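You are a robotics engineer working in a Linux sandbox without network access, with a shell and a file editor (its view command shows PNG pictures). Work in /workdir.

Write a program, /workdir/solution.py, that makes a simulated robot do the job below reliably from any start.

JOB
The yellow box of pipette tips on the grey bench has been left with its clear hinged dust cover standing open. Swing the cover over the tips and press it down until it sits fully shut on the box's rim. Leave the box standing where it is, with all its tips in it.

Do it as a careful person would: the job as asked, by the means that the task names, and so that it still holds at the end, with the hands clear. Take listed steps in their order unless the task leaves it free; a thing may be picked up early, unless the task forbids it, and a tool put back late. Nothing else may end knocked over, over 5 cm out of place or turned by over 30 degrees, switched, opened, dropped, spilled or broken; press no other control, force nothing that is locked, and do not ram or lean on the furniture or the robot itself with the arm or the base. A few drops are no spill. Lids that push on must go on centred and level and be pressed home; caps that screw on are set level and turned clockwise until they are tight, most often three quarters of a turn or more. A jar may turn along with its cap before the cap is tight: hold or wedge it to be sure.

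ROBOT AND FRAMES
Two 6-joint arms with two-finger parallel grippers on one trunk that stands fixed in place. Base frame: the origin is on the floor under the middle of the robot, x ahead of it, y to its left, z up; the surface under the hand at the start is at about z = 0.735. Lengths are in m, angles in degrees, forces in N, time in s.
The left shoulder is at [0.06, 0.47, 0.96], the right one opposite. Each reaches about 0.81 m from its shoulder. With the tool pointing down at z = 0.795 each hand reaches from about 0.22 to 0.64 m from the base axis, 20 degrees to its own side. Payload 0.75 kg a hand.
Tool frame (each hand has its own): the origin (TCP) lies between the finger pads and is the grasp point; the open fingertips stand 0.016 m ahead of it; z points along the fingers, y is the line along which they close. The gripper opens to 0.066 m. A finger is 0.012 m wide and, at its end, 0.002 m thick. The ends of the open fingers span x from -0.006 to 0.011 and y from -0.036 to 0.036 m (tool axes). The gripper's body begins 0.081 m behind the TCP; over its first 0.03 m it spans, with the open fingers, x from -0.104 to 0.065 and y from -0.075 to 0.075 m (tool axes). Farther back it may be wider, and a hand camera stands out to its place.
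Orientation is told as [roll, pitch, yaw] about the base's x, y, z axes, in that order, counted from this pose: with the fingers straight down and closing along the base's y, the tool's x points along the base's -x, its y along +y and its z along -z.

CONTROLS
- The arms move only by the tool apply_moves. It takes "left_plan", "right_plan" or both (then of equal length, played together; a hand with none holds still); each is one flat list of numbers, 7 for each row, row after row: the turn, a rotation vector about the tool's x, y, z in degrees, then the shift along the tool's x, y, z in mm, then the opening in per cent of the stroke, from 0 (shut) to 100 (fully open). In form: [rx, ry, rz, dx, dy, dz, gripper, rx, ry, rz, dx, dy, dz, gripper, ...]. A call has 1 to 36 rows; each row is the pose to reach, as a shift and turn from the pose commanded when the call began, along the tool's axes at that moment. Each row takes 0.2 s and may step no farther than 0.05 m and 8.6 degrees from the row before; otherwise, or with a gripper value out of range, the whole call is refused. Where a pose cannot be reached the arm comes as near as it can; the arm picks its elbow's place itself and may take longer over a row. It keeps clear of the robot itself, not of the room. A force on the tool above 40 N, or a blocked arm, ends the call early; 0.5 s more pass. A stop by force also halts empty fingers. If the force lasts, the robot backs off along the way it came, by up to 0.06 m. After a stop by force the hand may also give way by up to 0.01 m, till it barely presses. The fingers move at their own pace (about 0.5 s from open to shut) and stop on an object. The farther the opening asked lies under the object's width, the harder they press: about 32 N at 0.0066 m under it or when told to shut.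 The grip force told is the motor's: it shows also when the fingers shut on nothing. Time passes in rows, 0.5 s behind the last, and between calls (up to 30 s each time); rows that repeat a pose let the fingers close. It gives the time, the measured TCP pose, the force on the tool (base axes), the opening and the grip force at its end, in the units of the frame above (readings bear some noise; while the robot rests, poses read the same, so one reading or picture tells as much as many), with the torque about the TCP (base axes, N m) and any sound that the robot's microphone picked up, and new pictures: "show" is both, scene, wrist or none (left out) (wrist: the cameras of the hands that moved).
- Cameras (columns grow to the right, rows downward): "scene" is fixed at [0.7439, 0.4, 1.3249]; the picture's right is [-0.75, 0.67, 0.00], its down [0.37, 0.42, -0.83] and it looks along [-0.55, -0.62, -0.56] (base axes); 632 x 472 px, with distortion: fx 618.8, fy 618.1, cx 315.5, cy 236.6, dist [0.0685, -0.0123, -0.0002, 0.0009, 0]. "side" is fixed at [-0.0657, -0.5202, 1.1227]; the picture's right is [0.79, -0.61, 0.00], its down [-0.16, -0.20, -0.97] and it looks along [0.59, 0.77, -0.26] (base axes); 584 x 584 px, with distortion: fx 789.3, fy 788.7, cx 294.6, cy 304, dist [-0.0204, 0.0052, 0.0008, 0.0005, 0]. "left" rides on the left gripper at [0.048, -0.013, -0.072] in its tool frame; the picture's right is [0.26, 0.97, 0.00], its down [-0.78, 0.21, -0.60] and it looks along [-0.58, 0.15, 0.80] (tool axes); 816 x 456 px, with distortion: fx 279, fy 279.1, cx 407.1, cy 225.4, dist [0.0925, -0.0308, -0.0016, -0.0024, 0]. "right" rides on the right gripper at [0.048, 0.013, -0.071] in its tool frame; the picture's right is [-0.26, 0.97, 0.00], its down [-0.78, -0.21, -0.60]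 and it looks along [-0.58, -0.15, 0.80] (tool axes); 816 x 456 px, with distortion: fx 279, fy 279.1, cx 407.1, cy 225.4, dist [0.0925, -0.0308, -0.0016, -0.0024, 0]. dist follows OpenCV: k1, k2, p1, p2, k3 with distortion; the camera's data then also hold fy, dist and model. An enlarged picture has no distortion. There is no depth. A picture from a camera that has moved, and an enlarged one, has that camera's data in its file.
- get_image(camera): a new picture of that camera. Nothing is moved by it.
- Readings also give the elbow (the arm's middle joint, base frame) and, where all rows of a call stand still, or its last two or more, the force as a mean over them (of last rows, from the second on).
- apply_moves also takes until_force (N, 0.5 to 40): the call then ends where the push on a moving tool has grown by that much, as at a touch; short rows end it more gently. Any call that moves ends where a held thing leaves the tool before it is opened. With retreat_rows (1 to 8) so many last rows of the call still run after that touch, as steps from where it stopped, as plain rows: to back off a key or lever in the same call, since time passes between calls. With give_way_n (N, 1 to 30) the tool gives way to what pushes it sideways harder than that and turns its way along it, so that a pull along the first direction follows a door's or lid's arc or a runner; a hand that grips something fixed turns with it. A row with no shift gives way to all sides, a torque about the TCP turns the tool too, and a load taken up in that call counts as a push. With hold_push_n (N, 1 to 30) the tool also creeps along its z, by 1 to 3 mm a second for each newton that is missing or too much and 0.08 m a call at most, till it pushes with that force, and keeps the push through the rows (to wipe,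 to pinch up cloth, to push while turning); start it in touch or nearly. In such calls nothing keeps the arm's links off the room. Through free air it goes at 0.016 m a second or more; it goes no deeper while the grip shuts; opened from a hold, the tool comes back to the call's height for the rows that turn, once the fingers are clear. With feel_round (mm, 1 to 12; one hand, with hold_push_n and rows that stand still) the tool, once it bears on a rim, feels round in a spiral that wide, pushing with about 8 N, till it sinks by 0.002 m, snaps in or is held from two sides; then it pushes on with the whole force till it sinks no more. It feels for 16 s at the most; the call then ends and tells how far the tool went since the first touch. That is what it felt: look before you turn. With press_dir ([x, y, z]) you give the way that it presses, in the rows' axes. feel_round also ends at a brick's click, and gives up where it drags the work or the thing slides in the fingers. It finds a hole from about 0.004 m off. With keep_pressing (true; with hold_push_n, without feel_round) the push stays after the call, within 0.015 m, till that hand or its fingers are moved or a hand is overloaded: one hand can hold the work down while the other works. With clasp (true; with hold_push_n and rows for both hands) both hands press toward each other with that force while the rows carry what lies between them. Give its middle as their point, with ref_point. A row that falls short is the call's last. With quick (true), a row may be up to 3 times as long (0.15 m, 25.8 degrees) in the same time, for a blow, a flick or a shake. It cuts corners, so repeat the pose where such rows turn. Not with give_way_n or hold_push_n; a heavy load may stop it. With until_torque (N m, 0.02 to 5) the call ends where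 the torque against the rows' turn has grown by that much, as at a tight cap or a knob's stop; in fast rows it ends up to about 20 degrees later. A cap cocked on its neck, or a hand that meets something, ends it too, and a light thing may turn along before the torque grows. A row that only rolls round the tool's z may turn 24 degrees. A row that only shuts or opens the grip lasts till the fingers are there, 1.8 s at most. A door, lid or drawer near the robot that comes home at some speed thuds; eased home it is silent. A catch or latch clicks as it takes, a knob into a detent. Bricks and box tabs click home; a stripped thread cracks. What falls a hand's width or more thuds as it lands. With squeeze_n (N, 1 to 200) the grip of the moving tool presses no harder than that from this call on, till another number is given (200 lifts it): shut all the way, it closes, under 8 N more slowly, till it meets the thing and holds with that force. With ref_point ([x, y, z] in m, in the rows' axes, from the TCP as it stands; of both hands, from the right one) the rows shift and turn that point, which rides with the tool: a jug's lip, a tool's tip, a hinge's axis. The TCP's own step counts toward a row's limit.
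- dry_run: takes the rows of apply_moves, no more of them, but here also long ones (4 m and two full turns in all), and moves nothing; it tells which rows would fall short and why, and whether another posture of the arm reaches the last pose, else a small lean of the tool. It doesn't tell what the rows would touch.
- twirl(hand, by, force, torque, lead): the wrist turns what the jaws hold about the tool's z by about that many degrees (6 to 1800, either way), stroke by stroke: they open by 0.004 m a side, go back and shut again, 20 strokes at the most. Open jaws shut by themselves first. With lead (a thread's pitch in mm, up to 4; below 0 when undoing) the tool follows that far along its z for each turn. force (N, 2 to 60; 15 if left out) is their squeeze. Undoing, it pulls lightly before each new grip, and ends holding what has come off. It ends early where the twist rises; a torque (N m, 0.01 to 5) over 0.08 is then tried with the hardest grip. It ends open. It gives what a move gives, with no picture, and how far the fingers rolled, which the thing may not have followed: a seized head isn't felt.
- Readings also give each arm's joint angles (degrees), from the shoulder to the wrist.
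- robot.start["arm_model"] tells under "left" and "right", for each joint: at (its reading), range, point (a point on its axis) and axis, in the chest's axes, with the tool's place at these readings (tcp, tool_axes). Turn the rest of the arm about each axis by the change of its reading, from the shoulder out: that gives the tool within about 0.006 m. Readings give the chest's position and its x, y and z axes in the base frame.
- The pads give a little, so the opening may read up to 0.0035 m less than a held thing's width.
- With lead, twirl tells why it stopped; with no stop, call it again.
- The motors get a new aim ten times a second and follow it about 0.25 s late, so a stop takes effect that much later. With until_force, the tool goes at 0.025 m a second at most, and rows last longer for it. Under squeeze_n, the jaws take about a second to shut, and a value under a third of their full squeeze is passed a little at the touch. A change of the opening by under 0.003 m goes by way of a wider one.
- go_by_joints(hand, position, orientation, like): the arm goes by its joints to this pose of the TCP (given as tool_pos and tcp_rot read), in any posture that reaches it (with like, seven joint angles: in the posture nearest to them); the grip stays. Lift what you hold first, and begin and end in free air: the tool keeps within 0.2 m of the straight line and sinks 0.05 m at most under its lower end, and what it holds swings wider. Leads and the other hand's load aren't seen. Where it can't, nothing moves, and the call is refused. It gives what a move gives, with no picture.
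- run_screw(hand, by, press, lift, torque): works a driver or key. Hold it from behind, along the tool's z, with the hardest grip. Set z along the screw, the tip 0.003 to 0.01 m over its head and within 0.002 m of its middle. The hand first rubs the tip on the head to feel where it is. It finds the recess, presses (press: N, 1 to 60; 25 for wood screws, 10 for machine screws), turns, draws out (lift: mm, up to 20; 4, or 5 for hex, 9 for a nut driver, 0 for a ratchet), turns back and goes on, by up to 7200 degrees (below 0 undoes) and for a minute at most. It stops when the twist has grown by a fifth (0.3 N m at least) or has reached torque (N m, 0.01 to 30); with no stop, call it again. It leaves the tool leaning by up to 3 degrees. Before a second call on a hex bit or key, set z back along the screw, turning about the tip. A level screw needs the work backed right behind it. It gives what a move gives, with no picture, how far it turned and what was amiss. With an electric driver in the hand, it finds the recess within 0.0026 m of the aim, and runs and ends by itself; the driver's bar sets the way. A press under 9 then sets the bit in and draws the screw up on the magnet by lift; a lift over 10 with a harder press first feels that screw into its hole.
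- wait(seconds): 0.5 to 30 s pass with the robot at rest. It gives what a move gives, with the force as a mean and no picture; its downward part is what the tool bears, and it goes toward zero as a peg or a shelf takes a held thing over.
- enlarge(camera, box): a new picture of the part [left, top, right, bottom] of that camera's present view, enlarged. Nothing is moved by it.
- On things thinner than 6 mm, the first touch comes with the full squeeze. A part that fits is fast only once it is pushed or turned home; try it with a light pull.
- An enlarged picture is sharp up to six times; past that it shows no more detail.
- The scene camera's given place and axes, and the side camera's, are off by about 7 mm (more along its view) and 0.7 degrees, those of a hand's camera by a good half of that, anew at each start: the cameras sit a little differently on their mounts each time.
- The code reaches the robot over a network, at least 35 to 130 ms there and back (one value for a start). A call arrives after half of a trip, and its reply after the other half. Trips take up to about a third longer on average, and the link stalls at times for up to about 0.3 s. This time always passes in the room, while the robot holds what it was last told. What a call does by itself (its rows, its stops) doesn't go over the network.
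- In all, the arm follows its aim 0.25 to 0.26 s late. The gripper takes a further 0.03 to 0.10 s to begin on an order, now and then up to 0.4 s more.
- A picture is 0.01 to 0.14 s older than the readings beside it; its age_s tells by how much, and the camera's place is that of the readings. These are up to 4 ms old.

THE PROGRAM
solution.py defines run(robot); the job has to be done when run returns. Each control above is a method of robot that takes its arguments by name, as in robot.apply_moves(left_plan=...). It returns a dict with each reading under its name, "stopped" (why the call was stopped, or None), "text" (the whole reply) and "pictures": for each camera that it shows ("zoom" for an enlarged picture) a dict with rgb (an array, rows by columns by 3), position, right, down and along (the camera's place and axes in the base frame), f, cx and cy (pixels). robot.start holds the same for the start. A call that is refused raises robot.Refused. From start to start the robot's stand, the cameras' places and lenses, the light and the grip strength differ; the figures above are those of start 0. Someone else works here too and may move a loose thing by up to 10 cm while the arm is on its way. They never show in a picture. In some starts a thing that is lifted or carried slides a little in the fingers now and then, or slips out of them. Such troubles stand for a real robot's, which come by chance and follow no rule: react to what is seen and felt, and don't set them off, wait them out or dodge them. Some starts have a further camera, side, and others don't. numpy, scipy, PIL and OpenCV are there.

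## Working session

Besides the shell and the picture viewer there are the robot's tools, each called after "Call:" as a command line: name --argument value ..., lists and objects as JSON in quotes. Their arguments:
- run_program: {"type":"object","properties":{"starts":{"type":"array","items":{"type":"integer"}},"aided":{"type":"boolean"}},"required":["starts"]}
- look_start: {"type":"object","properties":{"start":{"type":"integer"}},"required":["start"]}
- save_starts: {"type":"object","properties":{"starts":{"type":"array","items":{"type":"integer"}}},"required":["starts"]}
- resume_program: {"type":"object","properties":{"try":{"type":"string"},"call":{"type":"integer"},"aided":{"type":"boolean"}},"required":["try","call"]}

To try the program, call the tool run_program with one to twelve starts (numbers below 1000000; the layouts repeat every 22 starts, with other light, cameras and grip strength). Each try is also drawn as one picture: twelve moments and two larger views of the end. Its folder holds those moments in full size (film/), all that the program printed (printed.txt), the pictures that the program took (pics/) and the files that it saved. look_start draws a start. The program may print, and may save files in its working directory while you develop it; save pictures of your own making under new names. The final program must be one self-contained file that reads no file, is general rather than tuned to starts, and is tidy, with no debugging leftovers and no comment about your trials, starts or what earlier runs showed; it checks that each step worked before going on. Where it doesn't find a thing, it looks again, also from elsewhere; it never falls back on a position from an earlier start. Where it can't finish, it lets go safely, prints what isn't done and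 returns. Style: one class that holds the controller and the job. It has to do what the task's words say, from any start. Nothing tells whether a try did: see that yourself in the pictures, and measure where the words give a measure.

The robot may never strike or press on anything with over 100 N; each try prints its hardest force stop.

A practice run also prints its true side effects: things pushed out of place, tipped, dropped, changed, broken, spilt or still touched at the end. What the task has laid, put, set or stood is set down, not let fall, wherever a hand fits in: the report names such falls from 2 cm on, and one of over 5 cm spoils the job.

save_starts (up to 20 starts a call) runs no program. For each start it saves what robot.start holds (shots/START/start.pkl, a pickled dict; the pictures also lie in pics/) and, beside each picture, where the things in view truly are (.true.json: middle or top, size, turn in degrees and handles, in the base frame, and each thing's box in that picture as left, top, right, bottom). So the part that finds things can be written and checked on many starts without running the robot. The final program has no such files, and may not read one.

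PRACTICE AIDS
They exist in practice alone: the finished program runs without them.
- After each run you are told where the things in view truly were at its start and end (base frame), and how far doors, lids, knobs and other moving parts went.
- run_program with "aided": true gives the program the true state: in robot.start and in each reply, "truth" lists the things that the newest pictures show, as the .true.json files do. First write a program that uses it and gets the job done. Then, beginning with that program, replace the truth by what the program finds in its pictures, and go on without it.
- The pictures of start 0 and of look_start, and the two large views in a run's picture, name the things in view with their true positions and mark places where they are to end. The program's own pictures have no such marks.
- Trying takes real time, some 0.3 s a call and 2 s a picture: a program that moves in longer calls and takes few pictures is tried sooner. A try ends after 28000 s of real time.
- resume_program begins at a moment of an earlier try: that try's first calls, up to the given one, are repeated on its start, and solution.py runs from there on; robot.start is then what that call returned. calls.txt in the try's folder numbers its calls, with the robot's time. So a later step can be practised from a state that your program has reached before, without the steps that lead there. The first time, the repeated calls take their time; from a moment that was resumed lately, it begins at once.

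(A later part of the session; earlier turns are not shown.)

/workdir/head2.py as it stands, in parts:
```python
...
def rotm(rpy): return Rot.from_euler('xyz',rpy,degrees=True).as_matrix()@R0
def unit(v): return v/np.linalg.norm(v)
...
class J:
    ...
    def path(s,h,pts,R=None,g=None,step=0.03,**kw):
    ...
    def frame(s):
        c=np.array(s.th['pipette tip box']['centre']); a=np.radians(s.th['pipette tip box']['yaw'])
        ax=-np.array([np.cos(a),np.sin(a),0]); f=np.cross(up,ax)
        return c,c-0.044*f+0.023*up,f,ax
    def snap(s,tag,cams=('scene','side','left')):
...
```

Call:
run_program --starts '[0]' --aided true

```text
start 0: the program ran to its end; ended at 224 s after 169 calls; force stops 0; side effects: none; picture: runs/006_start0/film.png
truly, at the start (base frame, m): yellow tip box lid middle [0.507, -0.069, 0.819], turned to 110.5 degrees (shut 0.0, open 125.0); medium pipette tip middle [0.412, -0.043, 0.767], turned -135.0 degrees; medium pipette tip middle [0.418, -0.049, 0.767], turned -135.0 degrees; medium pipette tip middle [0.405, -0.037, 0.767], turned -135.0 degrees; medium pipette tip middle [0.424, -0.056, 0.767], turned -135.0 degrees; medium pipette tip middle [0.399, -0.03, 0.767], turned -135.0 degrees; medium pipette tip middle [0.431, -0.062, 0.767], turned -135.0 degrees; medium pipette tip middle [0.437, -0.069, 0.767], turned -135.0 degrees; medium pipette tip middle [0.443, -0.075, 0.767], turned -135.0 degrees; pipette tip box middle [0.456, -0.018, 0.758], turned -135.0 degrees
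truly, at the end (base frame, m): yellow tip box lid middle [0.475, -0.041, 0.819], turned to 109.9 degrees (shut 0.0, open 125.0); medium pipette tip middle [0.411, -0.038, 0.767], turned -143.0 degrees; medium pipette tip middle [0.406, -0.03, 0.767], turned -141.0 degrees; medium pipette tip middle [0.4, -0.023, 0.767], turned -144.0 degrees; medium pipette tip middle [0.395, -0.016, 0.767], turned -144.0 degrees; medium pipette tip middle [0.39, -0.009, 0.767], turned -144.0 degrees; medium pipette tip middle [0.384, -0.001, 0.767], turned -144.0 degrees; medium pipette tip middle [0.379, 0.006, 0.767], turned -144.0 degrees; medium pipette tip middle [0.374, 0.013, 0.767], turned -144.0 degrees; pipette tip box middle [0.433, 0.017, 0.758], turned -144.0 degrees; plate lid middle [0.682, 0.032, 0.752], turned -139.0 degrees; cracked plate middle [0.682, 0.032, 0.745], turned -139.0 degrees; plate lid middle [0.799, 0.163, 0.752], turned -130.0 degrees; six-well plate middle [0.799, 0.163, 0.745], turned -130.0 degrees
truly, parts that move: yellow tip box lid turns from 0 (shut) to 125 (open) degrees: 110.5 at the start, 61 to 123.5 on the way, 109.9 at the end
lean 38 az 0 u 0.065 step 0.004 lift 0.013 lid 123.5 | [113 slip 19 tilt 0 tip -44,52] [106 slip 21 tilt 0 tip -33,57] [99 slip 22 tilt 0 tip -21,62] [87 slip 22 tilt 0 tip -4,67] [74 slip 22 tilt 0 tip 15,68] -141.0
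   reopened 109.5 [0. 0. 0.]
lean 38 az 0 u 0.065 step 0.012 lift 0.013 lid 114.0 | [100 slip 10 tilt 0 tip -44,48] [96 slip 10 tilt 0 tip -34,54] [89 slip 11 tilt 0 tip -22,60] [78 slip 11 tilt 0 tip -5,64] [68 slip 11 tilt 0 tip 13,71] -143.0
   reopened 109.7 [0. 0. 0.]
lean 38 az 0 u 0.065 step 0.004 lift 0 lid 114.2 | [99 slip 12 tilt 0 tip -44,35] [92 slip 12 tilt 0 tip -34,43] [84 slip 12 tilt 0 tip -23,48] [74 slip 12 tilt 0 tip -5,55] [65 slip 12 tilt 0 tip 13,60] -145.0
   reopened 108.2 [0. 0. 0.]
lean 48 az 30 u 0.075 step 0.004 lift 0.013 lid 108.2 | [107 slip 0 tilt 0 tip -45,61] [98 slip 0 tilt 0 tip -32,68] [88 slip 0 tilt 0 tip -19,71] [73 slip 0 tilt 0 tip 1,76] [61 slip 0 tilt 0 tip 20,81] -145.0
   reopened 108.7 [ 1. -2.  0.]
lean 48 az 30 u 0.065 step 0.004 lift 0.013 lid 108.7 | [106 slip 0 tilt 0 tip -43,52] [99 slip 0 tilt 0 tip -32,59] [90 slip 0 tilt 0 tip -22,62] [75 slip 0 tilt 0 tip -4,68] [63 slip 0 tilt 0 tip 14,73] -144.0
   reopened 109.5 [0. 0. 0.]
lean 48 az 30 u 0.055 step 0.004 lift 0.013 lid 109.5 | [106 slip 0 tilt 0 tip -41,42] [98 slip 0 tilt 0 tip -31,48] [92 slip 2 tilt 0 tip -21,52] [78 slip 2 tilt 0 tip -8,55] [62 slip 2 tilt 0 tip 8,57] -144.0
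   reopened 108.7 [ 0. -2.  0.]
lean 48 az 30 u 0.065 step 0.012 lift 0.013 lid 108.7 | [106 slip 0 tilt 0 tip -42,55] [99 slip 0 tilt 0 tip -32,60] [90 slip 0 tilt 0 tip -21,63] [74 slip 0 tilt 0 tip -3,66] [61 slip 0 tilt 0 tip 15,71] -144.0
   reopened 108.8 [ 1. -2.  0.]
lean 48 az 30 u 0.065 step 0.0015 lift 0.013 lid 108.8 | [106 slip 1 tilt 0 tip -42,54] [100 slip 1 tilt 0 tip -33,61] [90 slip 1 tilt 0 tip -22,64] [75 slip 1 tilt 0 tip -4,66] [62 slip 1 tilt 0 tip 14,71] -144.0
   reopened 109.9 [1. 0. 0.]
```

```bash
cd /workdir; cp head2.py solution.py; cat >> solution.py <<'E'
def ori(f,ax,lean,az,roll=90):
    t,a=np.radians([lean,az])
    z=np.sin(t)*(np.cos(a)*ax+np.sin(a)*f)-np.cos(t)*up
    y=unit(np.cross(up,z))
    return np.c_[np.cross(y,z),y,z]@Rot.from_euler('z',roll,degrees=True).as_matrix()
def run(robot):
    j=J(robot); j.log=lambda h:None; h='right'
    def lid(): return j.th['yellow tip box lid']['now']
    def tipz(): return (np.array(j.last[h+'_tool_pos'])+0.016*rotm(j.last[h+'_tcp_rot'])[:,2])
    for lean,az,roll,u,step,lift,off,pre in [(48,30,90,.065,.008,0,-.008,0),(48,30,90,.065,.008,0,-.008,1),(48,30,90,.065,.008,.013,-.008,1),(48,30,90,.045,.008,.013,0,1),(48,30,0,.065,.008,0,0,0),(48,30,0,.045,.008,0.013,0,1),(48,45,90,.065,.008,0,0,0)]:
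        c,pv,f,ax=j.frame(); R=ori(f,ax,lean,az,roll)
        def tip(th,u=u,hh=0.026):
            th=np.radians(th)
            return pv+ax*off+f*(u*np.cos(th)-hh*np.sin(th))+up*(u*np.sin(th)+hh*np.cos(th))
        s=pv-f*0.085+up*0.045
        j.path(h,[np.r_[s[:2],0.92]],R,g=0); j.path(h,[s-up*0.025,s+up*lift] if pre else [s],show='scene')
        o=f'lean {lean} az {az} roll {roll} u {u} lift {lift} pre {pre} lid {lid()} |'
        for a in (110,100,90,80,70,55,40):
            j.path(h,[tip(a)+up*lift],step=step,show='both' if off else 'scene')
            b=j.th['pipette tip box']; d=np.array(b['centre'])-c; t=tipz()-pv
            o+=f" [{lid():.0f} s{d@f*1000:.0f} t{b['tilt']} {t@f*1000:.0f},{t[2]*1000:.0f}]"
            if lid()<72: break
        print(o,j.th['pipette tip box']['yaw'])
        j.path(h,[j.p[h]+0.016*R[:,2]-f*0.02+up*0.03,np.r_[tipz()[:2],0.93]])
        c,pv,f,ax=j.frame(); R=ori(f,ax,38,0)
        j.path(h,[pv+f*0.075+up*0.14+ax*.01],R); j.path(h,[pv+f*0.075+up*0.06+ax*.01],show='scene')
        x=0.075
        while lid()<109 and x>-0.05:
            x-=0.012 if lid()<95 else 0.003
            j.path(h,[pv+f*x+up*0.072+ax*.01],step=.004,show='scene')
        j.path(h,[pv+f*(x+.02)+up*0.08+ax*.01,pv+f*(x+.02)+up*0.15+ax*.01],show='scene')
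E
```

```text
(no output)
```

Call:
run_program --starts '[1]' --aided true

```text
start 1: the program ran to its end; ended at 219 s after 177 calls; force stops 0; side effects: tips tip was pushed out of place; tips was pushed out of place; tips tip was pushed out of place; tips tip was pushed out of place; tips tip was pushed out of place; tips tip was pushed out of place; picture: runs/007_start1/film.png
truly, at the start (base frame, m): yellow tip box lid middle [0.472, 0.037, 0.819], turned to 110.5 degrees (shut 0.0, open 125.0); medium pipette tip middle [0.408, 0.031, 0.767], turned -135.0 degrees; medium pipette tip middle [0.402, 0.037, 0.767], turned -135.0 degrees; medium pipette tip middle [0.395, 0.044, 0.767], turned -135.0 degrees; medium pipette tip middle [0.389, 0.05, 0.767], turned -135.0 degrees; medium pipette tip middle [0.383, 0.057, 0.767], turned -135.0 degrees; medium pipette tip middle [0.376, 0.063, 0.767], turned -135.0 degrees; medium pipette tip middle [0.37, 0.069, 0.767], turned -135.0 degrees; medium pipette tip middle [0.363, 0.076, 0.767], turned -135.0 degrees; pipette tip box middle [0.421, 0.088, 0.758], turned -135.0 degrees; plate lid middle [0.647, 0.138, 0.752], turned -139.0 degrees; cracked plate middle [0.647, 0.138, 0.745], turned -139.0 degrees
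truly, at the end (base frame, m): yellow tip box lid middle [0.412, 0.079, 0.819], turned to 109.3 degrees (shut 0.0, open 125.0); medium pipette tip middle [0.349, 0.069, 0.767], turned -131.0 degrees; medium pipette tip middle [0.343, 0.074, 0.767], turned -131.0 degrees; medium pipette tip middle [0.336, 0.08, 0.767], turned -131.0 degrees; medium pipette tip middle [0.329, 0.086, 0.767], turned -131.0 degrees; medium pipette tip middle [0.322, 0.092, 0.767], turned -131.0 degrees; medium pipette tip middle [0.315, 0.098, 0.767], turned -131.0 degrees; medium pipette tip middle [0.309, 0.104, 0.767], turned -131.0 degrees; medium pipette tip middle [0.302, 0.11, 0.767], turned -131.0 degrees; pipette tip box middle [0.358, 0.126, 0.758], turned -131.0 degrees; plate lid middle [0.647, 0.138, 0.752], turned -139.0 degrees; cracked plate middle [0.647, 0.138, 0.745], turned -139.0 degrees; plate lid middle [0.764, 0.269, 0.752], turned -130.0 degrees
truly, parts that move: yellow tip box lid turns from 0 (shut) to 125 (open) degrees: 110.5 at the start, 59.1 to 110.5 on the way, 109.3 at the end
lean 48 az 30 roll 90 u 0.065 lift 0 pre 0 lid 110.5 | [109 s1 t0 -47,37] [102 s1 t0 -37,43] [94 s1 t0 -26,48] [90 s7 t0 -16,51] [84 s13 t0 -4,52] [65 s13 t0 14,52] -138.0
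lean 48 az 30 roll 90 u 0.065 lift 0 pre 1 lid 109.1 | [108 s0 t0 -47,34] [102 s0 t0 -37,42] [94 s1 t0 -27,48] [93 s11 t0 -15,53] [89 s18 t0 -3,54] [70 s18 t0 14,53] -135.0
lean 48 az 30 roll 90 u 0.065 lift 0.013 pre 1 lid 110.1 | [108 s0 t0 -47,50] [101 s1 t0 -37,56] [94 s1 t0 -27,62] [84 s1 t0 -16,62] [74 s1 t0 -4,63] [59 s1 t0 14,64] -136.0
lean 48 az 30 roll 90 u 0.045 lift 0.013 pre 1 lid 109.9 | [103 s0 t0 -39,29] [98 s0 t0 -33,35] [94 s0 t0 -27,41] [91 s5 t0 -19,45] [90 s13 t0 -11,47] [88 s24 t0 3,48] [86 s35 t0 15,45] -132.0
lean 48 az 30 roll 0 u 0.065 lift 0 pre 0 lid 110.3 | [110 s1 t0 -48,48] [103 s1 t0 -38,45] [95 s1 t0 -27,47] [88 s1 t0 -15,52] [78 s1 t0 -4,52] [60 s1 t0 14,53] -132.0
lean 48 az 30 roll 0 u 0.045 lift 0.013 pre 1 lid 109.7 | [103 s1 t0 -41,29] [98 s1 t0 -34,35] [94 s1 t0 -27,40] [88 s1 t0 -19,44] [82 s1 t0 -10,47] [68 s1 t0 3,48] -125.0
lean 48 az 45 roll 90 u 0.065 lift 0 pre 0 lid 109.9 | [110 s0 t0 -47,33] [105 s0 t0 -38,40] [97 s1 t0 -28,47] [96 s12 t0 -16,49] [96 s24 t0 -5,51] [96 s40 t0 13,49] [88 s50 t0 31,43] -131.0
```

```bash
cd /workdir; cp head2.py collect.py; cat >> collect.py <<'E'
def ori(f,ax,lean,az,roll=90):
    t,a=np.radians([lean,az])
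    z=np.sin(t)*(np.cos(a)*ax+np.sin(a)*f)-np.cos(t)*up
    y=unit(np.cross(up,z))
    return np.c_[np.cross(y,z),y,z]@Rot.from_euler('z',roll,degrees=True).as_matrix()
def run(robot):
    j=J(robot); rng=np.random.default_rng(int(abs(robot.start['left_tool_pos'][0])*1e4)); h='right'
    full=[]; 
    def log(hh):
        l=j.last; full.append(f"{l['time_s']} {hh} {l[hh+'_tool_pos']} {l[hh+'_ft_force']} {l[hh+'_joint angles']} {l['stopped']} {j.th['pipette tip box']['centre']} {j.th['pipette tip box']['yaw']} {lid()} {[x for x in l['text'].split(chr(10)) if 'heard' in x]}")
    j.log=log
    def lid(): return j.th['yellow tip box lid']['now']
    def tipz(): return (np.array(j.last[h+'_tool_pos'])+0.016*rotm(j.last[h+'_tcp_rot'])[:,2])
    c,pv,f,ax=j.frame(); c0=c
    def st(n): d=j.frame()[0]-c0; return f"{n}[{lid():.0f} {d@f*1000:.0f},{d@ax*1000:.0f},{j.th['pipette tip box']['yaw']+135:.0f}] "
    j.snap('start',cams=('scene','side'))
    p=robot.start['pictures']['left']; Rt=j.R['left']
    cp=Rt.T@(p['position']-j.p['left']); Rc=Rt.T@np.c_[p['right'],p['down'],p['along']]
    az,el,dist=np.radians(25),np.radians(35),0.27
    d=-(np.cos(el)*(np.cos(az)*f+np.sin(az)*ax)+np.sin(el)*up)
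    b=np.radians(20); right=unit(np.cross(up,d)); dn=np.cross(d,right)
    along=np.cos(b)*d+np.sin(b)*dn; Rw=np.c_[right,np.cross(along,right),along]@Rc.T
    j.path('left',[c+up*0.02-d*dist-Rw@cp+0.016*Rw[:,2]],Rw)
    j.snap('open',cams=('left',))
    err=rng.normal(size=3)*[0.008,0.008,0.003]
    o=f'err {err@f*1000:.0f},{err@ax*1000:.0f},{err[2]*1000:.0f} '
    c,pv,f,ax=j.frame(); pv=pv+err
    def tip(th,u=0.07,hh=0.026,off=0.012):
        th=np.radians(th)
        return pv+ax*off+f*(u*np.cos(th)-hh*np.sin(th))+up*(u*np.sin(th)+hh*np.cos(th))
    R=ori(f,ax,46,30,0); s=tip(110,.065,.066)
    j.path(h,[np.r_[s[:2],0.92]],R,g=0,show='scene'); o+=st('hover')
    j.path(h,[s-up*0.012],show='scene')
    j.snap('behind'); o+=st('behind')
    j.path(h,[tip(110,.067,.04)+up*.013]+[tip(a)+up*.013 for a in (110,100,90,80,70)]+[tip(60,.068)+up*.004,tip(50,.066)-up*.004,tip(40,.065)-up*.008],step=.007,show='scene'); o+=st('swung')
    j.path(h,[tip(50,.065,.07)+up*0.013,tip(50,.065,.07)+up*0.05],show='scene'); o+=st('off')
    R=ori(f,ax,40,20,90)
    j.path(h,[tip(50,.065,.07)+up*0.05],R)
    j.snap('mid')
    c,pv,f,ax=j.frame(); pv=pv+err; th=lid()
    j.path(h,[tip(th,.063,.05,0)-up*.008]+[tip(a,.063,.026,0)-up*.008 for a in np.linspace(th,20,4)],step=.008,show='scene')
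    t0=tip(20,.063,.026,0)-up*.008; t0=t0+f*0.008; d=0
    for goal in (rng.uniform(7,16),rng.uniform(2.5,6)):
        while lid()>goal and d<0.05:
            d+=0.002 if lid()<goal+5 else 0.004; j.path(h,[t0-up*d],step=0.001,show='scene')
        o+=st('a'); j.path(h,[t0+up*0.08],show='scene'); o+=st('b')
        j.snap('ajar')
        j.path(h,[t0+up*0.01,t0-up*(d-0.004)],step=0.01,show='scene')
    for k in range(5):
        d+=0.004; j.path(h,[t0-up*d],step=0.001,show='scene')
    o+=f"z {tipz()[2]:.3f} "
    j.path(h,[t0+up*0.08],show='scene')
    j.snap('shut'); o+=st('end')
    print(o,sum('thud' in x for x in full))
    open('log.txt','w').write('\n'.join(full))
    pickle.dump(j.data,open('data.pkl','wb'))
E
cp collect.py solution.py
```

```text
(no output)
```

Call:
run_program --starts '[1,2,3,4,5,6,7,8,9,11,14,20]' --aided true

```text
start 1: the program ran to its end; ended at 53 s after 58 calls; force stops 0; side effects: none; picture: runs/008_start1/film.png
truly, at the start (base frame, m): yellow tip box lid middle [0.472, 0.037, 0.819], turned to 110.5 degrees (shut 0.0, open 125.0); medium pipette tip middle [0.408, 0.031, 0.767], turned -135.0 degrees; medium pipette tip middle [0.402, 0.037, 0.767], turned -135.0 degrees; medium pipette tip middle [0.395, 0.044, 0.767], turned -135.0 degrees; medium pipette tip middle [0.389, 0.05, 0.767], turned -135.0 degrees; medium pipette tip middle [0.383, 0.057, 0.767], turned -135.0 degrees; medium pipette tip middle [0.376, 0.063, 0.767], turned -135.0 degrees; medium pipette tip middle [0.37, 0.069, 0.767], turned -135.0 degrees; medium pipette tip middle [0.363, 0.076, 0.767], turned -135.0 degrees; pipette tip box middle [0.421, 0.088, 0.758], turned -135.0 degrees; plate lid middle [0.647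, 0.138, 0.752], turned -139.0 degrees; cracked plate middle [0.647, 0.138, 0.745], turned -139.0 degrees
truly, at the end (base frame, m): yellow tip box lid middle [0.419, 0.088, 0.795], turned to -0.0 degrees (shut 0.0, open 125.0); medium pipette tip middle [0.382, 0.055, 0.767], turned -135.0 degrees; medium pipette tip middle [0.388, 0.049, 0.767], turned -135.0 degrees; medium pipette tip middle [0.375, 0.062, 0.767], turned -135.0 degrees; medium pipette tip middle [0.394, 0.043, 0.767], turned -135.0 degrees; medium pipette tip middle [0.369, 0.068, 0.767], turned -135.0 degrees; medium pipette tip middle [0.401, 0.036, 0.767], turned -135.0 degrees; medium pipette tip middle [0.363, 0.074, 0.767], turned -135.0 degrees; medium pipette tip middle [0.407, 0.03, 0.767], turned -135.0 degrees; pipette tip box middle [0.42, 0.087, 0.758], turned -135.0 degrees; plate lid middle [0.647, 0.138, 0.752], turned -139.0 degrees; cracked plate middle [0.647, 0.138, 0.745], turned -139.0 degrees; plate lid middle [0.764, 0.269, 0.752], turned -130.0 degrees; six-well plate middle [0.764, 0.269, 0.745], turned -130.0 degrees
truly, parts that move: yellow tip box lid turns from 0 (shut) to 125 (open) degrees: 110.5 at the start, -0 to 110.5 on the way, -0 at the end
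err -6,-8,-5 hover[110 0,0,0] behind[110 0,0,0] swung[52 1,1,0] off[51 1,1,0] a[8 1,1,0] b[5 1,0,0] a[5 1,0,0] b[5 1,0,0] z 0.799 end[-0 0,-1,0]  1

start 2: the program ran to its end; ended at 55 s after 59 calls; force stops 0; side effects: none; picture: runs/008_start2/film.png
truly, at the start (base frame, m): yellow tip box lid middle [0.507, 0.002, 0.819], turned to 110.5 degrees (shut 0.0, open 125.0); medium pipette tip middle [0.399, 0.04, 0.767], turned -135.0 degrees; medium pipette tip middle [0.405, 0.034, 0.767], turned -135.0 degrees; medium pipette tip middle [0.412, 0.028, 0.767], turned -135.0 degrees; medium pipette tip middle [0.418, 0.021, 0.767], turned -135.0 degrees; medium pipette tip middle [0.424, 0.015, 0.767], turned -135.0 degrees; medium pipette tip middle [0.431, 0.008, 0.767], turned -135.0 degrees; pipette tip box middle [0.456, 0.053, 0.758], turned -135.0 degrees; medium pipette tip middle [0.437, 0.002, 0.767], turned -135.0 degrees; medium pipette tip middle [0.443, -0.004, 0.767], turned -135.0 degrees; plate lid middle [0.682, 0.103, 0.752], turned -139.0 degrees; cracked plate middle [0.682, 0.103, 0.745], turned -139.0 degrees
truly, at the end (base frame, m): yellow tip box lid middle [0.453, 0.052, 0.795], turned to -0.0 degrees (shut 0.0, open 125.0); medium pipette tip middle [0.409, 0.026, 0.767], turned -135.0 degrees; medium pipette tip middle [0.416, 0.02, 0.767], turned -135.0 degrees; medium pipette tip middle [0.403, 0.032, 0.767], turned -135.0 degrees; medium pipette tip middle [0.422, 0.013, 0.767], turned -135.0 degrees; medium pipette tip middle [0.396, 0.039, 0.767], turned -135.0 degrees; medium pipette tip middle [0.428, 0.007, 0.767], turned -135.0 degrees; medium pipette tip middle [0.435, 0.001, 0.767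], turned -135.0 degrees; medium pipette tip middle [0.441, -0.006, 0.767], turned -135.0 degrees; pipette tip box middle [0.454, 0.052, 0.758], turned -135.0 degrees; plate lid middle [0.682, 0.103, 0.752], turned -139.0 degrees; cracked plate middle [0.682, 0.103, 0.745], turned -139.0 degrees; plate lid middle [0.799, 0.233, 0.752], turned -130.0 degrees; six-well plate middle [0.799, 0.233, 0.745], turned -130.0 degrees
truly, parts that move: yellow tip box lid turns from 0 (shut) to 125 (open) degrees: 110.5 at the start, -0 to 110.5 on the way, -0 at the end
err -9,4,-3 hover[110 0,0,0] behind[110 0,0,0] swung[40 1,1,0] off[39 1,1,0] a[12 1,1,0] b[10 0,0,0] a[3 0,0,0] b[-0 0,0,0] z 0.802 end[-0 1,-2,0]  1

start 3: the program ran to its end; ended at 54 s after 59 calls; force stops 0; side effects: none; picture: runs/008_start3/film.png
truly, at the start (base frame, m): yellow tip box lid middle [0.507, -0.069, 0.819], turned to 110.5 degrees (shut 0.0, open 125.0); medium pipette tip middle [0.399, -0.03, 0.767], turned -135.0 degrees; medium pipette tip middle [0.405, -0.037, 0.767], turned -135.0 degrees; medium pipette tip middle [0.412, -0.043, 0.767], turned -135.0 degrees; medium pipette tip middle [0.418, -0.049, 0.767], turned -135.0 degrees; medium pipette tip middle [0.424, -0.056, 0.767], turned -135.0 degrees; medium pipette tip middle [0.431, -0.062, 0.767], turned -135.0 degrees; medium pipette tip middle [0.437, -0.069, 0.767], turned -135.0 degrees; medium pipette tip middle [0.443, -0.075, 0.767], turned -135.0 degrees; pipette tip box middle [0.456, -0.018, 0.758], turned -135.0 degrees
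truly, at the end (base frame, m): yellow tip box lid middle [0.454, -0.018, 0.795], turned to -0.0 degrees (shut 0.0, open 125.0); medium pipette tip middle [0.404, -0.037, 0.767], turned -135.0 degrees; medium pipette tip middle [0.41, -0.044, 0.767], turned -135.0 degrees; medium pipette tip middle [0.397, -0.031, 0.767], turned -135.0 degrees; medium pipette tip middle [0.416, -0.05, 0.767], turned -135.0 degrees; medium pipette tip middle [0.423, -0.057, 0.767], turned -135.0 degrees; medium pipette tip middle [0.429, -0.063, 0.767], turned -135.0 degrees; medium pipette tip middle [0.435, -0.069, 0.767], turned -135.0 degrees; medium pipette tip middle [0.442, -0.076, 0.767], turned -135.0 degrees; pipette tip box middle [0.455, -0.019, 0.758], turned -135.0 degrees; plate lid middle [0.682, 0.032, 0.752], turned -139.0 degrees; cracked plate middle [0.682, 0.032, 0.745], turned -139.0 degrees; plate lid middle [0.799, 0.163, 0.752], turned -130.0 degrees; six-well plate middle [0.799, 0.163, 0.745], turned -130.0 degrees
truly, parts that move: yellow tip box lid turns from 0 (shut) to 125 (open) degrees: 110.5 at the start, -0 to 110.5 on the way, -0 at the end
err 1,-2,-4 hover[110 0,0,0] behind[110 0,0,0] swung[36 1,1,0] off[35 1,1,0] a[12 1,1,0] b[10 0,0,0] a[6 0,0,0] b[3 0,0,0] z 0.799 end[-0 0,-1,0]  0

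start 4: the program ran to its end; ended at 55 s after 59 calls; force stops 0; side effects: none; picture: runs/008_start4/film.png
truly, at the start (base frame, m): yellow tip box lid middle [0.472, 0.038, 0.819], turned to 110.5 degrees (shut 0.0, open 125.0); medium pipette tip middle [0.363, 0.076, 0.767], turned -135.0 degrees; medium pipette tip middle [0.37, 0.069, 0.767], turned -135.0 degrees; medium pipette tip middle [0.376, 0.063, 0.767], turned -135.0 degrees; medium pipette tip middle [0.395, 0.044, 0.767], turned -135.0 degrees; medium pipette tip middle [0.389, 0.05, 0.767], turned -135.0 degrees; medium pipette tip middle [0.402, 0.038, 0.767], turned -135.0 degrees; medium pipette tip middle [0.383, 0.057, 0.767], turned -135.0 degrees; medium pipette tip middle [0.408, 0.031, 0.767], turned -135.0 degrees; pipette tip box middle [0.421, 0.088, 0.758], turned -135.0 degrees; plate lid middle [0.647, 0.138, 0.752], turned -139.0 degrees; cracked plate middle [0.647, 0.138, 0.745], turned -139.0 degrees
truly, at the end (base frame, m): yellow tip box lid middle [0.419, 0.087, 0.795], turned to -0.0 degrees (shut 0.0, open 125.0); medium pipette tip middle [0.375, 0.061, 0.767], turned -135.0 degrees; medium pipette tip middle [0.381, 0.055, 0.767], turned -135.0 degrees; medium pipette tip middle [0.368, 0.067, 0.767], turned -135.0 degrees; medium pipette tip middle [0.387, 0.048, 0.767], turned -135.0 degrees; medium pipette tip middle [0.362, 0.074, 0.767], turned -135.0 degrees; medium pipette tip middle [0.394, 0.042, 0.767], turned -135.0 degrees; medium pipette tip middle [0.4, 0.036, 0.767], turned -135.0 degrees; medium pipette tip middle [0.406, 0.029, 0.767], turned -135.0 degrees; pipette tip box middle [0.419, 0.086, 0.758], turned -135.0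 degrees; plate lid middle [0.647, 0.138, 0.752], turned -139.0 degrees; cracked plate middle [0.647, 0.138, 0.745], turned -139.0 degrees; plate lid middle [0.764, 0.269, 0.752], turned -130.0 degrees; six-well plate middle [0.764, 0.269, 0.745], turned -130.0 degrees
truly, parts that move: yellow tip box lid turns from 0 (shut) to 125 (open) degrees: 110.5 at the start, 0 to 110.5 on the way, -0 at the end
err 3,4,0 hover[110 0,0,0] behind[110 0,0,0] swung[41 1,1,0] off[41 1,1,0] a[15 1,1,0] b[14 1,1,0] a[4 1,1,0] b[0 0,0,0] z 0.803 end[-0 0,-3,0]  1

start 5: the program ran to its end; ended at 54 s after 58 calls; force stops 0; side effects: none; picture: runs/008_start5/film.png
truly, at the start (base frame, m): yellow tip box lid middle [0.507, 0.002, 0.819], turned to 110.5 degrees (shut 0.0, open 125.0); medium pipette tip middle [0.399, 0.04, 0.767], turned -135.0 degrees; medium pipette tip middle [0.405, 0.034, 0.767], turned -135.0 degrees; medium pipette tip middle [0.443, -0.004, 0.767], turned -135.0 degrees; medium pipette tip middle [0.437, 0.002, 0.767], turned -135.0 degrees; medium pipette tip middle [0.412, 0.028, 0.767], turned -135.0 degrees; medium pipette tip middle [0.431, 0.008, 0.767], turned -135.0 degrees; medium pipette tip middle [0.424, 0.015, 0.767], turned -135.0 degrees; medium pipette tip middle [0.418, 0.021, 0.767], turned -135.0 degrees; pipette tip box middle [0.456, 0.053, 0.758], turned -135.0 degrees; plate lid middle [0.682, 0.103, 0.752], turned -139.0 degrees
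truly, at the end (base frame, m): yellow tip box lid middle [0.454, 0.052, 0.795], turned to -0.0 degrees (shut 0.0, open 125.0); medium pipette tip middle [0.41, 0.026, 0.767], turned -135.0 degrees; medium pipette tip middle [0.417, 0.02, 0.767], turned -135.0 degrees; medium pipette tip middle [0.404, 0.033, 0.767], turned -135.0 degrees; medium pipette tip middle [0.423, 0.014, 0.767], turned -135.0 degrees; medium pipette tip middle [0.397, 0.039, 0.767], turned -135.0 degrees; medium pipette tip middle [0.429, 0.007, 0.767], turned -135.0 degrees; medium pipette tip middle [0.436, 0.001, 0.767], turned -135.0 degrees; medium pipette tip middle [0.442, -0.005, 0.767], turned -135.0 degrees; pipette tip box middle [0.455, 0.052, 0.758], turned -135.0 degrees; plate lid middle [0.682, 0.103, 0.752], turned -139.0 degrees; cracked plate middle [0.682, 0.103, 0.745], turned -139.0 degrees; plate lid middle [0.799, 0.233, 0.752], turned -130.0 degrees; six-well plate middle [0.799, 0.233, 0.745], turned -130.0 degrees
truly, parts that move: yellow tip box lid turns from 0 (shut) to 125 (open) degrees: 110.5 at the start, -0 to 110.5 on the way, -0 at the end
err 11,2,-2 hover[110 0,0,0] behind[110 0,0,0] swung[33 0,0,0] off[32 0,0,0] a[9 0,0,0] b[9 0,0,0] a[3 0,0,0] b[0 0,0,0] z 0.808 end[-0 0,-1,0]  1

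start 6: the program ran to its end; ended at 60 s after 62 calls; force stops 0; side effects: none; picture: runs/008_start6/film.png
truly, at the start (base frame, m): yellow tip box lid middle [0.507, -0.069, 0.819], turned to 110.5 degrees (shut 0.0, open 125.0); medium pipette tip middle [0.399, -0.03, 0.767], turned -135.0 degrees; medium pipette tip middle [0.405, -0.037, 0.767], turned -135.0 degrees; medium pipette tip middle [0.412, -0.043, 0.767], turned -135.0 degrees; medium pipette tip middle [0.418, -0.049, 0.767], turned -135.0 degrees; medium pipette tip middle [0.424, -0.056, 0.767], turned -135.0 degrees; medium pipette tip middle [0.431, -0.062, 0.767], turned -135.0 degrees; medium pipette tip middle [0.437, -0.069, 0.767], turned -135.0 degrees; medium pipette tip middle [0.443, -0.075, 0.767], turned -135.0 degrees; pipette tip box middle [0.456, -0.018, 0.758], turned -135.0 degrees
truly, at the end (base frame, m): yellow tip box lid middle [0.455, -0.019, 0.795], turned to -0.0 degrees (shut 0.0, open 125.0); medium pipette tip middle [0.41, -0.045, 0.767], turned -135.0 degrees; medium pipette tip middle [0.404, -0.038, 0.767], turned -135.0 degrees; medium pipette tip middle [0.417, -0.051, 0.767], turned -135.0 degrees; medium pipette tip middle [0.398, -0.032, 0.767], turned -135.0 degrees; medium pipette tip middle [0.423, -0.058, 0.767], turned -135.0 degrees; medium pipette tip middle [0.429, -0.064, 0.767], turned -135.0 degrees; medium pipette tip middle [0.436, -0.07, 0.767], turned -135.0 degrees; medium pipette tip middle [0.442, -0.077, 0.767], turned -135.0 degrees; pipette tip box middle [0.455, -0.019, 0.758], turned -135.0 degrees; plate lid middle [0.682, 0.032, 0.752], turned -139.0 degrees; cracked plate middle [0.682, 0.032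, 0.745], turned -139.0 degrees; plate lid middle [0.799, 0.163, 0.752], turned -130.0 degrees; six-well plate middle [0.799, 0.163, 0.745], turned -130.0 degrees
truly, parts that move: yellow tip box lid turns from 0 (shut) to 125 (open) degrees: 110.5 at the start, -0 to 110.5 on the way, -0 at the end
err 9,-3,-6 hover[110 0,0,0] behind[110 0,0,0] swung[48 1,1,0] off[48 1,1,0] a[13 1,1,0] b[9 1,1,0] a[6 1,1,0] b[3 0,0,0] z 0.793 end[-0 0,-1,0]  1

start 7: the program ran to its end; ended at 56 s after 62 calls; force stops 0; side effects: none; picture: runs/008_start7/film.png
truly, at the start (base frame, m): yellow tip box lid middle [0.472, 0.038, 0.819], turned to 110.5 degrees (shut 0.0, open 125.0); medium pipette tip middle [0.408, 0.031, 0.767], turned -135.0 degrees; medium pipette tip middle [0.402, 0.038, 0.767], turned -135.0 degrees; medium pipette tip middle [0.395, 0.044, 0.767], turned -135.0 degrees; medium pipette tip middle [0.389, 0.05, 0.767], turned -135.0 degrees; medium pipette tip middle [0.383, 0.057, 0.767], turned -135.0 degrees; medium pipette tip middle [0.376, 0.063, 0.767], turned -135.0 degrees; medium pipette tip middle [0.37, 0.069, 0.767], turned -135.0 degrees; medium pipette tip middle [0.363, 0.076, 0.767], turned -135.0 degrees; pipette tip box middle [0.421, 0.088, 0.758], turned -135.0 degrees; plate lid middle [0.647, 0.138, 0.752], turned -139.0 degrees; cracked plate middle [0.647, 0.138, 0.745], turned -139.0 degrees
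truly, at the end (base frame, m): yellow tip box lid middle [0.418, 0.087, 0.795], turned to -0.0 degrees (shut 0.0, open 125.0); medium pipette tip middle [0.374, 0.061, 0.767], turned -135.0 degrees; medium pipette tip middle [0.38, 0.055, 0.767], turned -135.0 degrees; medium pipette tip middle [0.367, 0.067, 0.767], turned -135.0 degrees; medium pipette tip middle [0.387, 0.048, 0.767], turned -135.0 degrees; medium pipette tip middle [0.361, 0.074, 0.767], turned -135.0 degrees; medium pipette tip middle [0.393, 0.042, 0.767], turned -135.0 degrees; medium pipette tip middle [0.399, 0.036, 0.767], turned -135.0 degrees; medium pipette tip middle [0.406, 0.029, 0.767], turned -135.0 degrees; pipette tip box middle [0.418, 0.087, 0.758], turned -135.0 degrees; plate lid middle [0.647, 0.138, 0.752], turned -139.0 degrees; cracked plate middle [0.647, 0.138, 0.745], turned -139.0 degrees; plate lid middle [0.764, 0.269, 0.752], turned -130.0 degrees; six-well plate middle [0.764, 0.269, 0.745], turned -130.0 degrees
truly, parts that move: yellow tip box lid turns from 0 (shut) to 125 (open) degrees: 110.5 at the start, -0 to 110.5 on the way, -0 at the end
err -4,8,-0 hover[110 0,0,0] behind[110 0,0,0] swung[44 1,0,0] off[44 1,0,0] a[12 1,0,0] b[10 1,0,0] a[4 1,0,0] b[0 1,0,0] z 0.802 end[-0 1,-3,0]  1

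start 8: the program ran to its end; ended at 56 s after 61 calls; force stops 0; side effects: none; picture: runs/008_start8/film.png
truly, at the start (base frame, m): yellow tip box lid middle [0.507, 0.002, 0.819], turned to 110.5 degrees (shut 0.0, open 125.0); medium pipette tip middle [0.431, 0.008, 0.767], turned -135.0 degrees; medium pipette tip middle [0.424, 0.015, 0.767], turned -135.0 degrees; medium pipette tip middle [0.437, 0.002, 0.767], turned -135.0 degrees; medium pipette tip middle [0.418, 0.021, 0.767], turned -135.0 degrees; medium pipette tip middle [0.443, -0.004, 0.767], turned -135.0 degrees; medium pipette tip middle [0.412, 0.028, 0.767], turned -135.0 degrees; medium pipette tip middle [0.405, 0.034, 0.767], turned -135.0 degrees; medium pipette tip middle [0.399, 0.04, 0.767], turned -135.0 degrees; pipette tip box middle [0.456, 0.053, 0.758], turned -135.0 degrees; plate lid middle [0.682, 0.103, 0.752], turned -139.0 degrees; cracked plate middle [0.682, 0.103, 0.745], turned -139.0 degrees
truly, at the end (base frame, m): yellow tip box lid middle [0.454, 0.053, 0.795], turned to -0.0 degrees (shut 0.0, open 125.0); medium pipette tip middle [0.41, 0.028, 0.767], turned -135.0 degrees; medium pipette tip middle [0.404, 0.034, 0.767], turned -135.0 degrees; medium pipette tip middle [0.416, 0.021, 0.767], turned -135.0 degrees; medium pipette tip middle [0.397, 0.04, 0.767], turned -135.0 degrees; medium pipette tip middle [0.423, 0.015, 0.767], turned -135.0 degrees; medium pipette tip middle [0.429, 0.008, 0.767], turned -135.0 degrees; medium pipette tip middle [0.436, 0.002, 0.767], turned -135.0 degrees; medium pipette tip middle [0.442, -0.004, 0.767], turned -135.0 degrees; pipette tip box middle [0.454, 0.053, 0.758], turned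 -135.0 degrees; plate lid middle [0.682, 0.103, 0.752], turned -139.0 degrees; cracked plate middle [0.682, 0.103, 0.745], turned -139.0 degrees; plate lid middle [0.799, 0.233, 0.752], turned -130.0 degrees; six-well plate middle [0.799, 0.233, 0.745], turned -130.0 degrees
truly, parts that move: yellow tip box lid turns from 0 (shut) to 125 (open) degrees: 110.5 at the start, -0 to 110.5 on the way, -0 at the end
err 3,9,-1 hover[110 0,0,0] behind[110 0,0,0] swung[41 1,1,0] off[41 1,1,0] a[7 1,1,0] b[4 1,1,0] a[3 1,1,0] b[-0 1,-1,0] z 0.801 end[-0 1,-1,0]  1

start 9: the program ran to its end; ended at 52 s after 59 calls; force stops 0; side effects: none; picture: runs/008_start9/film.png
truly, at the start (base frame, m): yellow tip box lid middle [0.507, -0.069, 0.819], turned to 110.5 degrees (shut 0.0, open 125.0); medium pipette tip middle [0.399, -0.03, 0.767], turned -135.0 degrees; medium pipette tip middle [0.405, -0.037, 0.767], turned -135.0 degrees; medium pipette tip middle [0.412, -0.043, 0.767], turned -135.0 degrees; medium pipette tip middle [0.418, -0.049, 0.767], turned -135.0 degrees; medium pipette tip middle [0.424, -0.056, 0.767], turned -135.0 degrees; medium pipette tip middle [0.431, -0.062, 0.767], turned -135.0 degrees; pipette tip box middle [0.456, -0.018, 0.758], turned -135.0 degrees; medium pipette tip middle [0.437, -0.069, 0.767], turned -135.0 degrees; medium pipette tip middle [0.443, -0.075, 0.767], turned -135.0 degrees
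truly, at the end (base frame, m): yellow tip box lid middle [0.455, -0.018, 0.795], turned to -0.0 degrees (shut 0.0, open 125.0); medium pipette tip middle [0.41, -0.044, 0.767], turned -135.0 degrees; medium pipette tip middle [0.404, -0.037, 0.767], turned -135.0 degrees; medium pipette tip middle [0.417, -0.05, 0.767], turned -135.0 degrees; medium pipette tip middle [0.398, -0.031, 0.767], turned -135.0 degrees; medium pipette tip middle [0.423, -0.057, 0.767], turned -135.0 degrees; medium pipette tip middle [0.429, -0.063, 0.767], turned -135.0 degrees; medium pipette tip middle [0.436, -0.069, 0.767], turned -135.0 degrees; medium pipette tip middle [0.442, -0.076, 0.767], turned -135.0 degrees; pipette tip box middle [0.455, -0.018, 0.758], turned -135.0 degrees; plate lid middle [0.682, 0.032, 0.752], turned -139.0 degrees; cracked plate middle [0.682, 0.032, 0.745], turned -139.0 degrees; plate lid middle [0.799, 0.163, 0.752], turned -130.0 degrees; six-well plate middle [0.799, 0.163, 0.745], turned -130.0 degrees
truly, parts that move: yellow tip box lid turns from 0 (shut) to 125 (open) degrees: 110.5 at the start, -0 to 110.5 on the way, -0 at the end
err 7,17,-3 hover[110 0,0,0] behind[110 0,0,0] swung[36 1,1,0] off[36 1,1,0] a[9 0,0,0] b[6 0,0,0] a[4 0,0,0] b[1 0,0,0] z 0.802 end[-0 1,-1,0]  1

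start 11: the program ran to its end; ended at 48 s after 53 calls; force stops 0; side effects: none; picture: runs/008_start11/film.png
truly, at the start (base frame, m): yellow tip box lid middle [0.507, 0.002, 0.819], turned to 110.5 degrees (shut 0.0, open 125.0); medium pipette tip middle [0.399, 0.04, 0.767], turned -135.0 degrees; medium pipette tip middle [0.405, 0.034, 0.767], turned -135.0 degrees; medium pipette tip middle [0.412, 0.028, 0.767], turned -135.0 degrees; medium pipette tip middle [0.418, 0.021, 0.767], turned -135.0 degrees; medium pipette tip middle [0.424, 0.015, 0.767], turned -135.0 degrees; medium pipette tip middle [0.431, 0.008, 0.767], turned -135.0 degrees; pipette tip box middle [0.456, 0.053, 0.758], turned -135.0 degrees; medium pipette tip middle [0.437, 0.002, 0.767], turned -135.0 degrees; medium pipette tip middle [0.443, -0.004, 0.767], turned -135.0 degrees; plate lid middle [0.682, 0.103, 0.752], turned -139.0 degrees; cracked plate middle [0.682, 0.103, 0.745], turned -139.0 degrees
truly, at the end (base frame, m): yellow tip box lid middle [0.453, 0.05, 0.795], turned to -0.0 degrees (shut 0.0, open 125.0); medium pipette tip middle [0.409, 0.024, 0.767], turned -135.0 degrees; medium pipette tip middle [0.402, 0.031, 0.767], turned -135.0 degrees; medium pipette tip middle [0.415, 0.018, 0.767], turned -135.0 degrees; medium pipette tip middle [0.396, 0.037, 0.767], turned -135.0 degrees; medium pipette tip middle [0.422, 0.012, 0.767], turned -135.0 degrees; medium pipette tip middle [0.428, 0.005, 0.767], turned -135.0 degrees; medium pipette tip middle [0.434, -0.001, 0.767], turned -135.0 degrees; medium pipette tip middle [0.441, -0.007, 0.767], turned -135.0 degrees; pipette tip box middle [0.453, 0.05, 0.758], turned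 -135.0 degrees; plate lid middle [0.682, 0.103, 0.752], turned -139.0 degrees; cracked plate middle [0.682, 0.103, 0.745], turned -139.0 degrees; plate lid middle [0.799, 0.233, 0.752], turned -130.0 degrees; six-well plate middle [0.799, 0.233, 0.745], turned -130.0 degrees
truly, parts that move: yellow tip box lid turns from 0 (shut) to 125 (open) degrees: 110.5 at the start, -0 to 110.5 on the way, -0 at the end
err 5,3,-5 hover[110 0,0,0] behind[110 0,0,0] swung[26 0,0,0] off[25 0,0,0] a[8 0,0,0] b[3 0,0,0] a[3 0,0,0] b[3 0,0,0] z 0.799 end[-0 0,-4,0]  0

start 14: the program ran to its end; ended at 58 s after 63 calls; force stops 0; side effects: none; picture: runs/008_start14/film.png
truly, at the start (base frame, m): yellow tip box lid middle [0.472, 0.037, 0.819], turned to 110.5 degrees (shut 0.0, open 125.0); medium pipette tip middle [0.408, 0.031, 0.767], turned -135.0 degrees; medium pipette tip middle [0.402, 0.037, 0.767], turned -135.0 degrees; medium pipette tip middle [0.395, 0.044, 0.767], turned -135.0 degrees; medium pipette tip middle [0.389, 0.05, 0.767], turned -135.0 degrees; medium pipette tip middle [0.383, 0.057, 0.767], turned -135.0 degrees; medium pipette tip middle [0.376, 0.063, 0.767], turned -135.0 degrees; medium pipette tip middle [0.37, 0.069, 0.767], turned -135.0 degrees; medium pipette tip middle [0.363, 0.076, 0.767], turned -135.0 degrees; pipette tip box middle [0.421, 0.088, 0.758], turned -135.0 degrees; plate lid middle [0.647, 0.138, 0.752], turned -139.0 degrees; cracked plate middle [0.647, 0.138, 0.745], turned -139.0 degrees; plate lid middle [0.764, 0.269, 0.752], turned -130.0 degrees; six-well plate middle [0.764, 0.269, 0.745], turned -130.0 degrees
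truly, at the end (base frame, m): yellow tip box lid middle [0.418, 0.086, 0.795], turned to -0.0 degrees (shut 0.0, open 125.0); medium pipette tip middle [0.38, 0.054, 0.767], turned -135.0 degrees; medium pipette tip middle [0.386, 0.048, 0.767], turned -135.0 degrees; medium pipette tip middle [0.374, 0.06, 0.767], turned -135.0 degrees; medium pipette tip middle [0.393, 0.041, 0.767], turned -135.0 degrees; medium pipette tip middle [0.367, 0.067, 0.767], turned -135.0 degrees; medium pipette tip middle [0.399, 0.035, 0.767], turned -135.0 degrees; medium pipette tip middle [0.361, 0.073, 0.767], turned -135.0 degrees; medium pipette tip middle [0.405, 0.029, 0.767], turned -135.0 degrees; pipette tip box middle [0.418, 0.085, 0.758], turned -135.0 degrees; plate lid middle [0.647, 0.138, 0.752], turned -139.0 degrees; cracked plate middle [0.647, 0.138, 0.745], turned -139.0 degrees; plate lid middle [0.764, 0.269, 0.752], turned -130.0 degrees; six-well plate middle [0.764, 0.269, 0.745], turned -130.0 degrees
truly, parts that move: yellow tip box lid turns from 0 (shut) to 125 (open) degrees: 110.5 at the start, -0 to 110.5 on the way, -0 at the end
err 0,-0,2 hover[110 0,0,0] behind[110 0,0,0] swung[51 1,0,0] off[51 1,0,0] a[12 1,0,0] b[9 1,-1,0] a[4 1,-1,0] b[-0 1,-1,0] z 0.801 end[-0 0,-4,0]  1

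start 20: the program ran to its end; ended at 53 s after 58 calls; force stops 0; side effects: none; picture: runs/008_start20/film.png
truly, at the start (base frame, m): yellow tip box lid middle [0.507, 0.002, 0.819], turned to 110.5 degrees (shut 0.0, open 125.0); medium pipette tip middle [0.399, 0.04, 0.767], turned -135.0 degrees; medium pipette tip middle [0.405, 0.034, 0.767], turned -135.0 degrees; medium pipette tip middle [0.412, 0.028, 0.767], turned -135.0 degrees; medium pipette tip middle [0.418, 0.021, 0.767], turned -135.0 degrees; medium pipette tip middle [0.424, 0.015, 0.767], turned -135.0 degrees; medium pipette tip middle [0.431, 0.008, 0.767], turned -135.0 degrees; pipette tip box middle [0.456, 0.053, 0.758], turned -135.0 degrees; medium pipette tip middle [0.437, 0.002, 0.767], turned -135.0 degrees; medium pipette tip middle [0.443, -0.004, 0.767], turned -135.0 degrees; plate lid middle [0.682, 0.103, 0.752], turned -139.0 degrees; cracked plate middle [0.682, 0.103, 0.745], turned -139.0 degrees
truly, at the end (base frame, m): yellow tip box lid middle [0.452, 0.05, 0.795], turned to -0.0 degrees (shut 0.0, open 125.0); medium pipette tip middle [0.402, 0.03, 0.767], turned -134.0 degrees; medium pipette tip middle [0.396, 0.036, 0.767], turned -134.0 degrees; medium pipette tip middle [0.409, 0.024, 0.767], turned -134.0 degrees; medium pipette tip middle [0.415, 0.018, 0.767], turned -134.0 degrees; medium pipette tip middle [0.421, 0.011, 0.767], turned -134.0 degrees; medium pipette tip middle [0.428, 0.005, 0.767], turned -134.0 degrees; medium pipette tip middle [0.434, -0.001, 0.767], turned -134.0 degrees; medium pipette tip middle [0.441, -0.008, 0.767], turned -134.0 degrees; pipette tip box middle [0.453, 0.05, 0.758], turned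 -134.0 degrees; plate lid middle [0.682, 0.103, 0.752], turned -139.0 degrees; cracked plate middle [0.682, 0.103, 0.745], turned -139.0 degrees; plate lid middle [0.799, 0.233, 0.752], turned -130.0 degrees; six-well plate middle [0.799, 0.233, 0.745], turned -130.0 degrees
truly, parts that move: yellow tip box lid turns from 0 (shut) to 125 (open) degrees: 110.5 at the start, -0 to 110.5 on the way, -0 at the end
err 8,-14,-3 hover[110 0,0,0] behind[110 0,0,0] swung[25 1,1,0] off[23 0,0,0] a[10 0,0,0] b[5 0,0,0] a[1 0,0,0] b[-0 1,-2,0] z 0.798 end[-0 0,-4,1]  0
```

```bash
cd /workdir; mkdir -p data; for d in runs/008_start*; do cp $d/data.pkl data/$(basename $d).pkl; done; cat > ds.py <<'E'
import pickle,glob,cv2,numpy as np
def load(pat='data/*.pkl'):
    for f in sorted(glob.glob(pat)):
        for i,d in enumerate(pickle.load(open(f,'rb'))):
            for k in ('full','zoom'):
                if d[k]: d[k]['rgb']=cv2.imdecode(d[k]['rgb'],1)
            d['name']=f"{f.split('start')[1][:-4]}:{i} {d['cam']} {d['tag']} {d['lid']['now']:.0f}"; d['run']=f
            yield d
def sheet(items,out,cols,w,h):
    ims=[]
    for im,t in items:
        im=im[:,:,::-1] if im.ndim==3 else cv2.cvtColor(im,cv2.COLOR_GRAY2BGR)
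        k=min(w/im.shape[1],h/im.shape[0]); im=cv2.resize(im,None,fx=k,fy=k,interpolation=cv2.INTER_AREA)
        c=np.zeros((h,w,3),np.uint8); c[:im.shape[0],:im.shape[1]]=im[:h,:w]; cv2.putText(c,t,(3,14),0,0.45,(0,0,255),1); ims.append(c)
    while len(ims)%cols: ims.append(np.zeros_like(ims[0]))
    cv2.imwrite(out,np.vstack([np.hstack(ims[i:i+cols]) for i in range(0,len(ims),cols)]))
E
python3 -c "
from ds import *
D=[d for d in load('data/008_start[13569].pkl') if d['cam']=='left' and d['tag']!='open']
print(D[0]['zoom']['rgb'].shape,D[0]['zoom']['f'])
sheet([(d['zoom']['rgb'],d['name']) for d in D],'m.png',5,400,230)
"
```

```text
(453, 816, 3) 465.2
```

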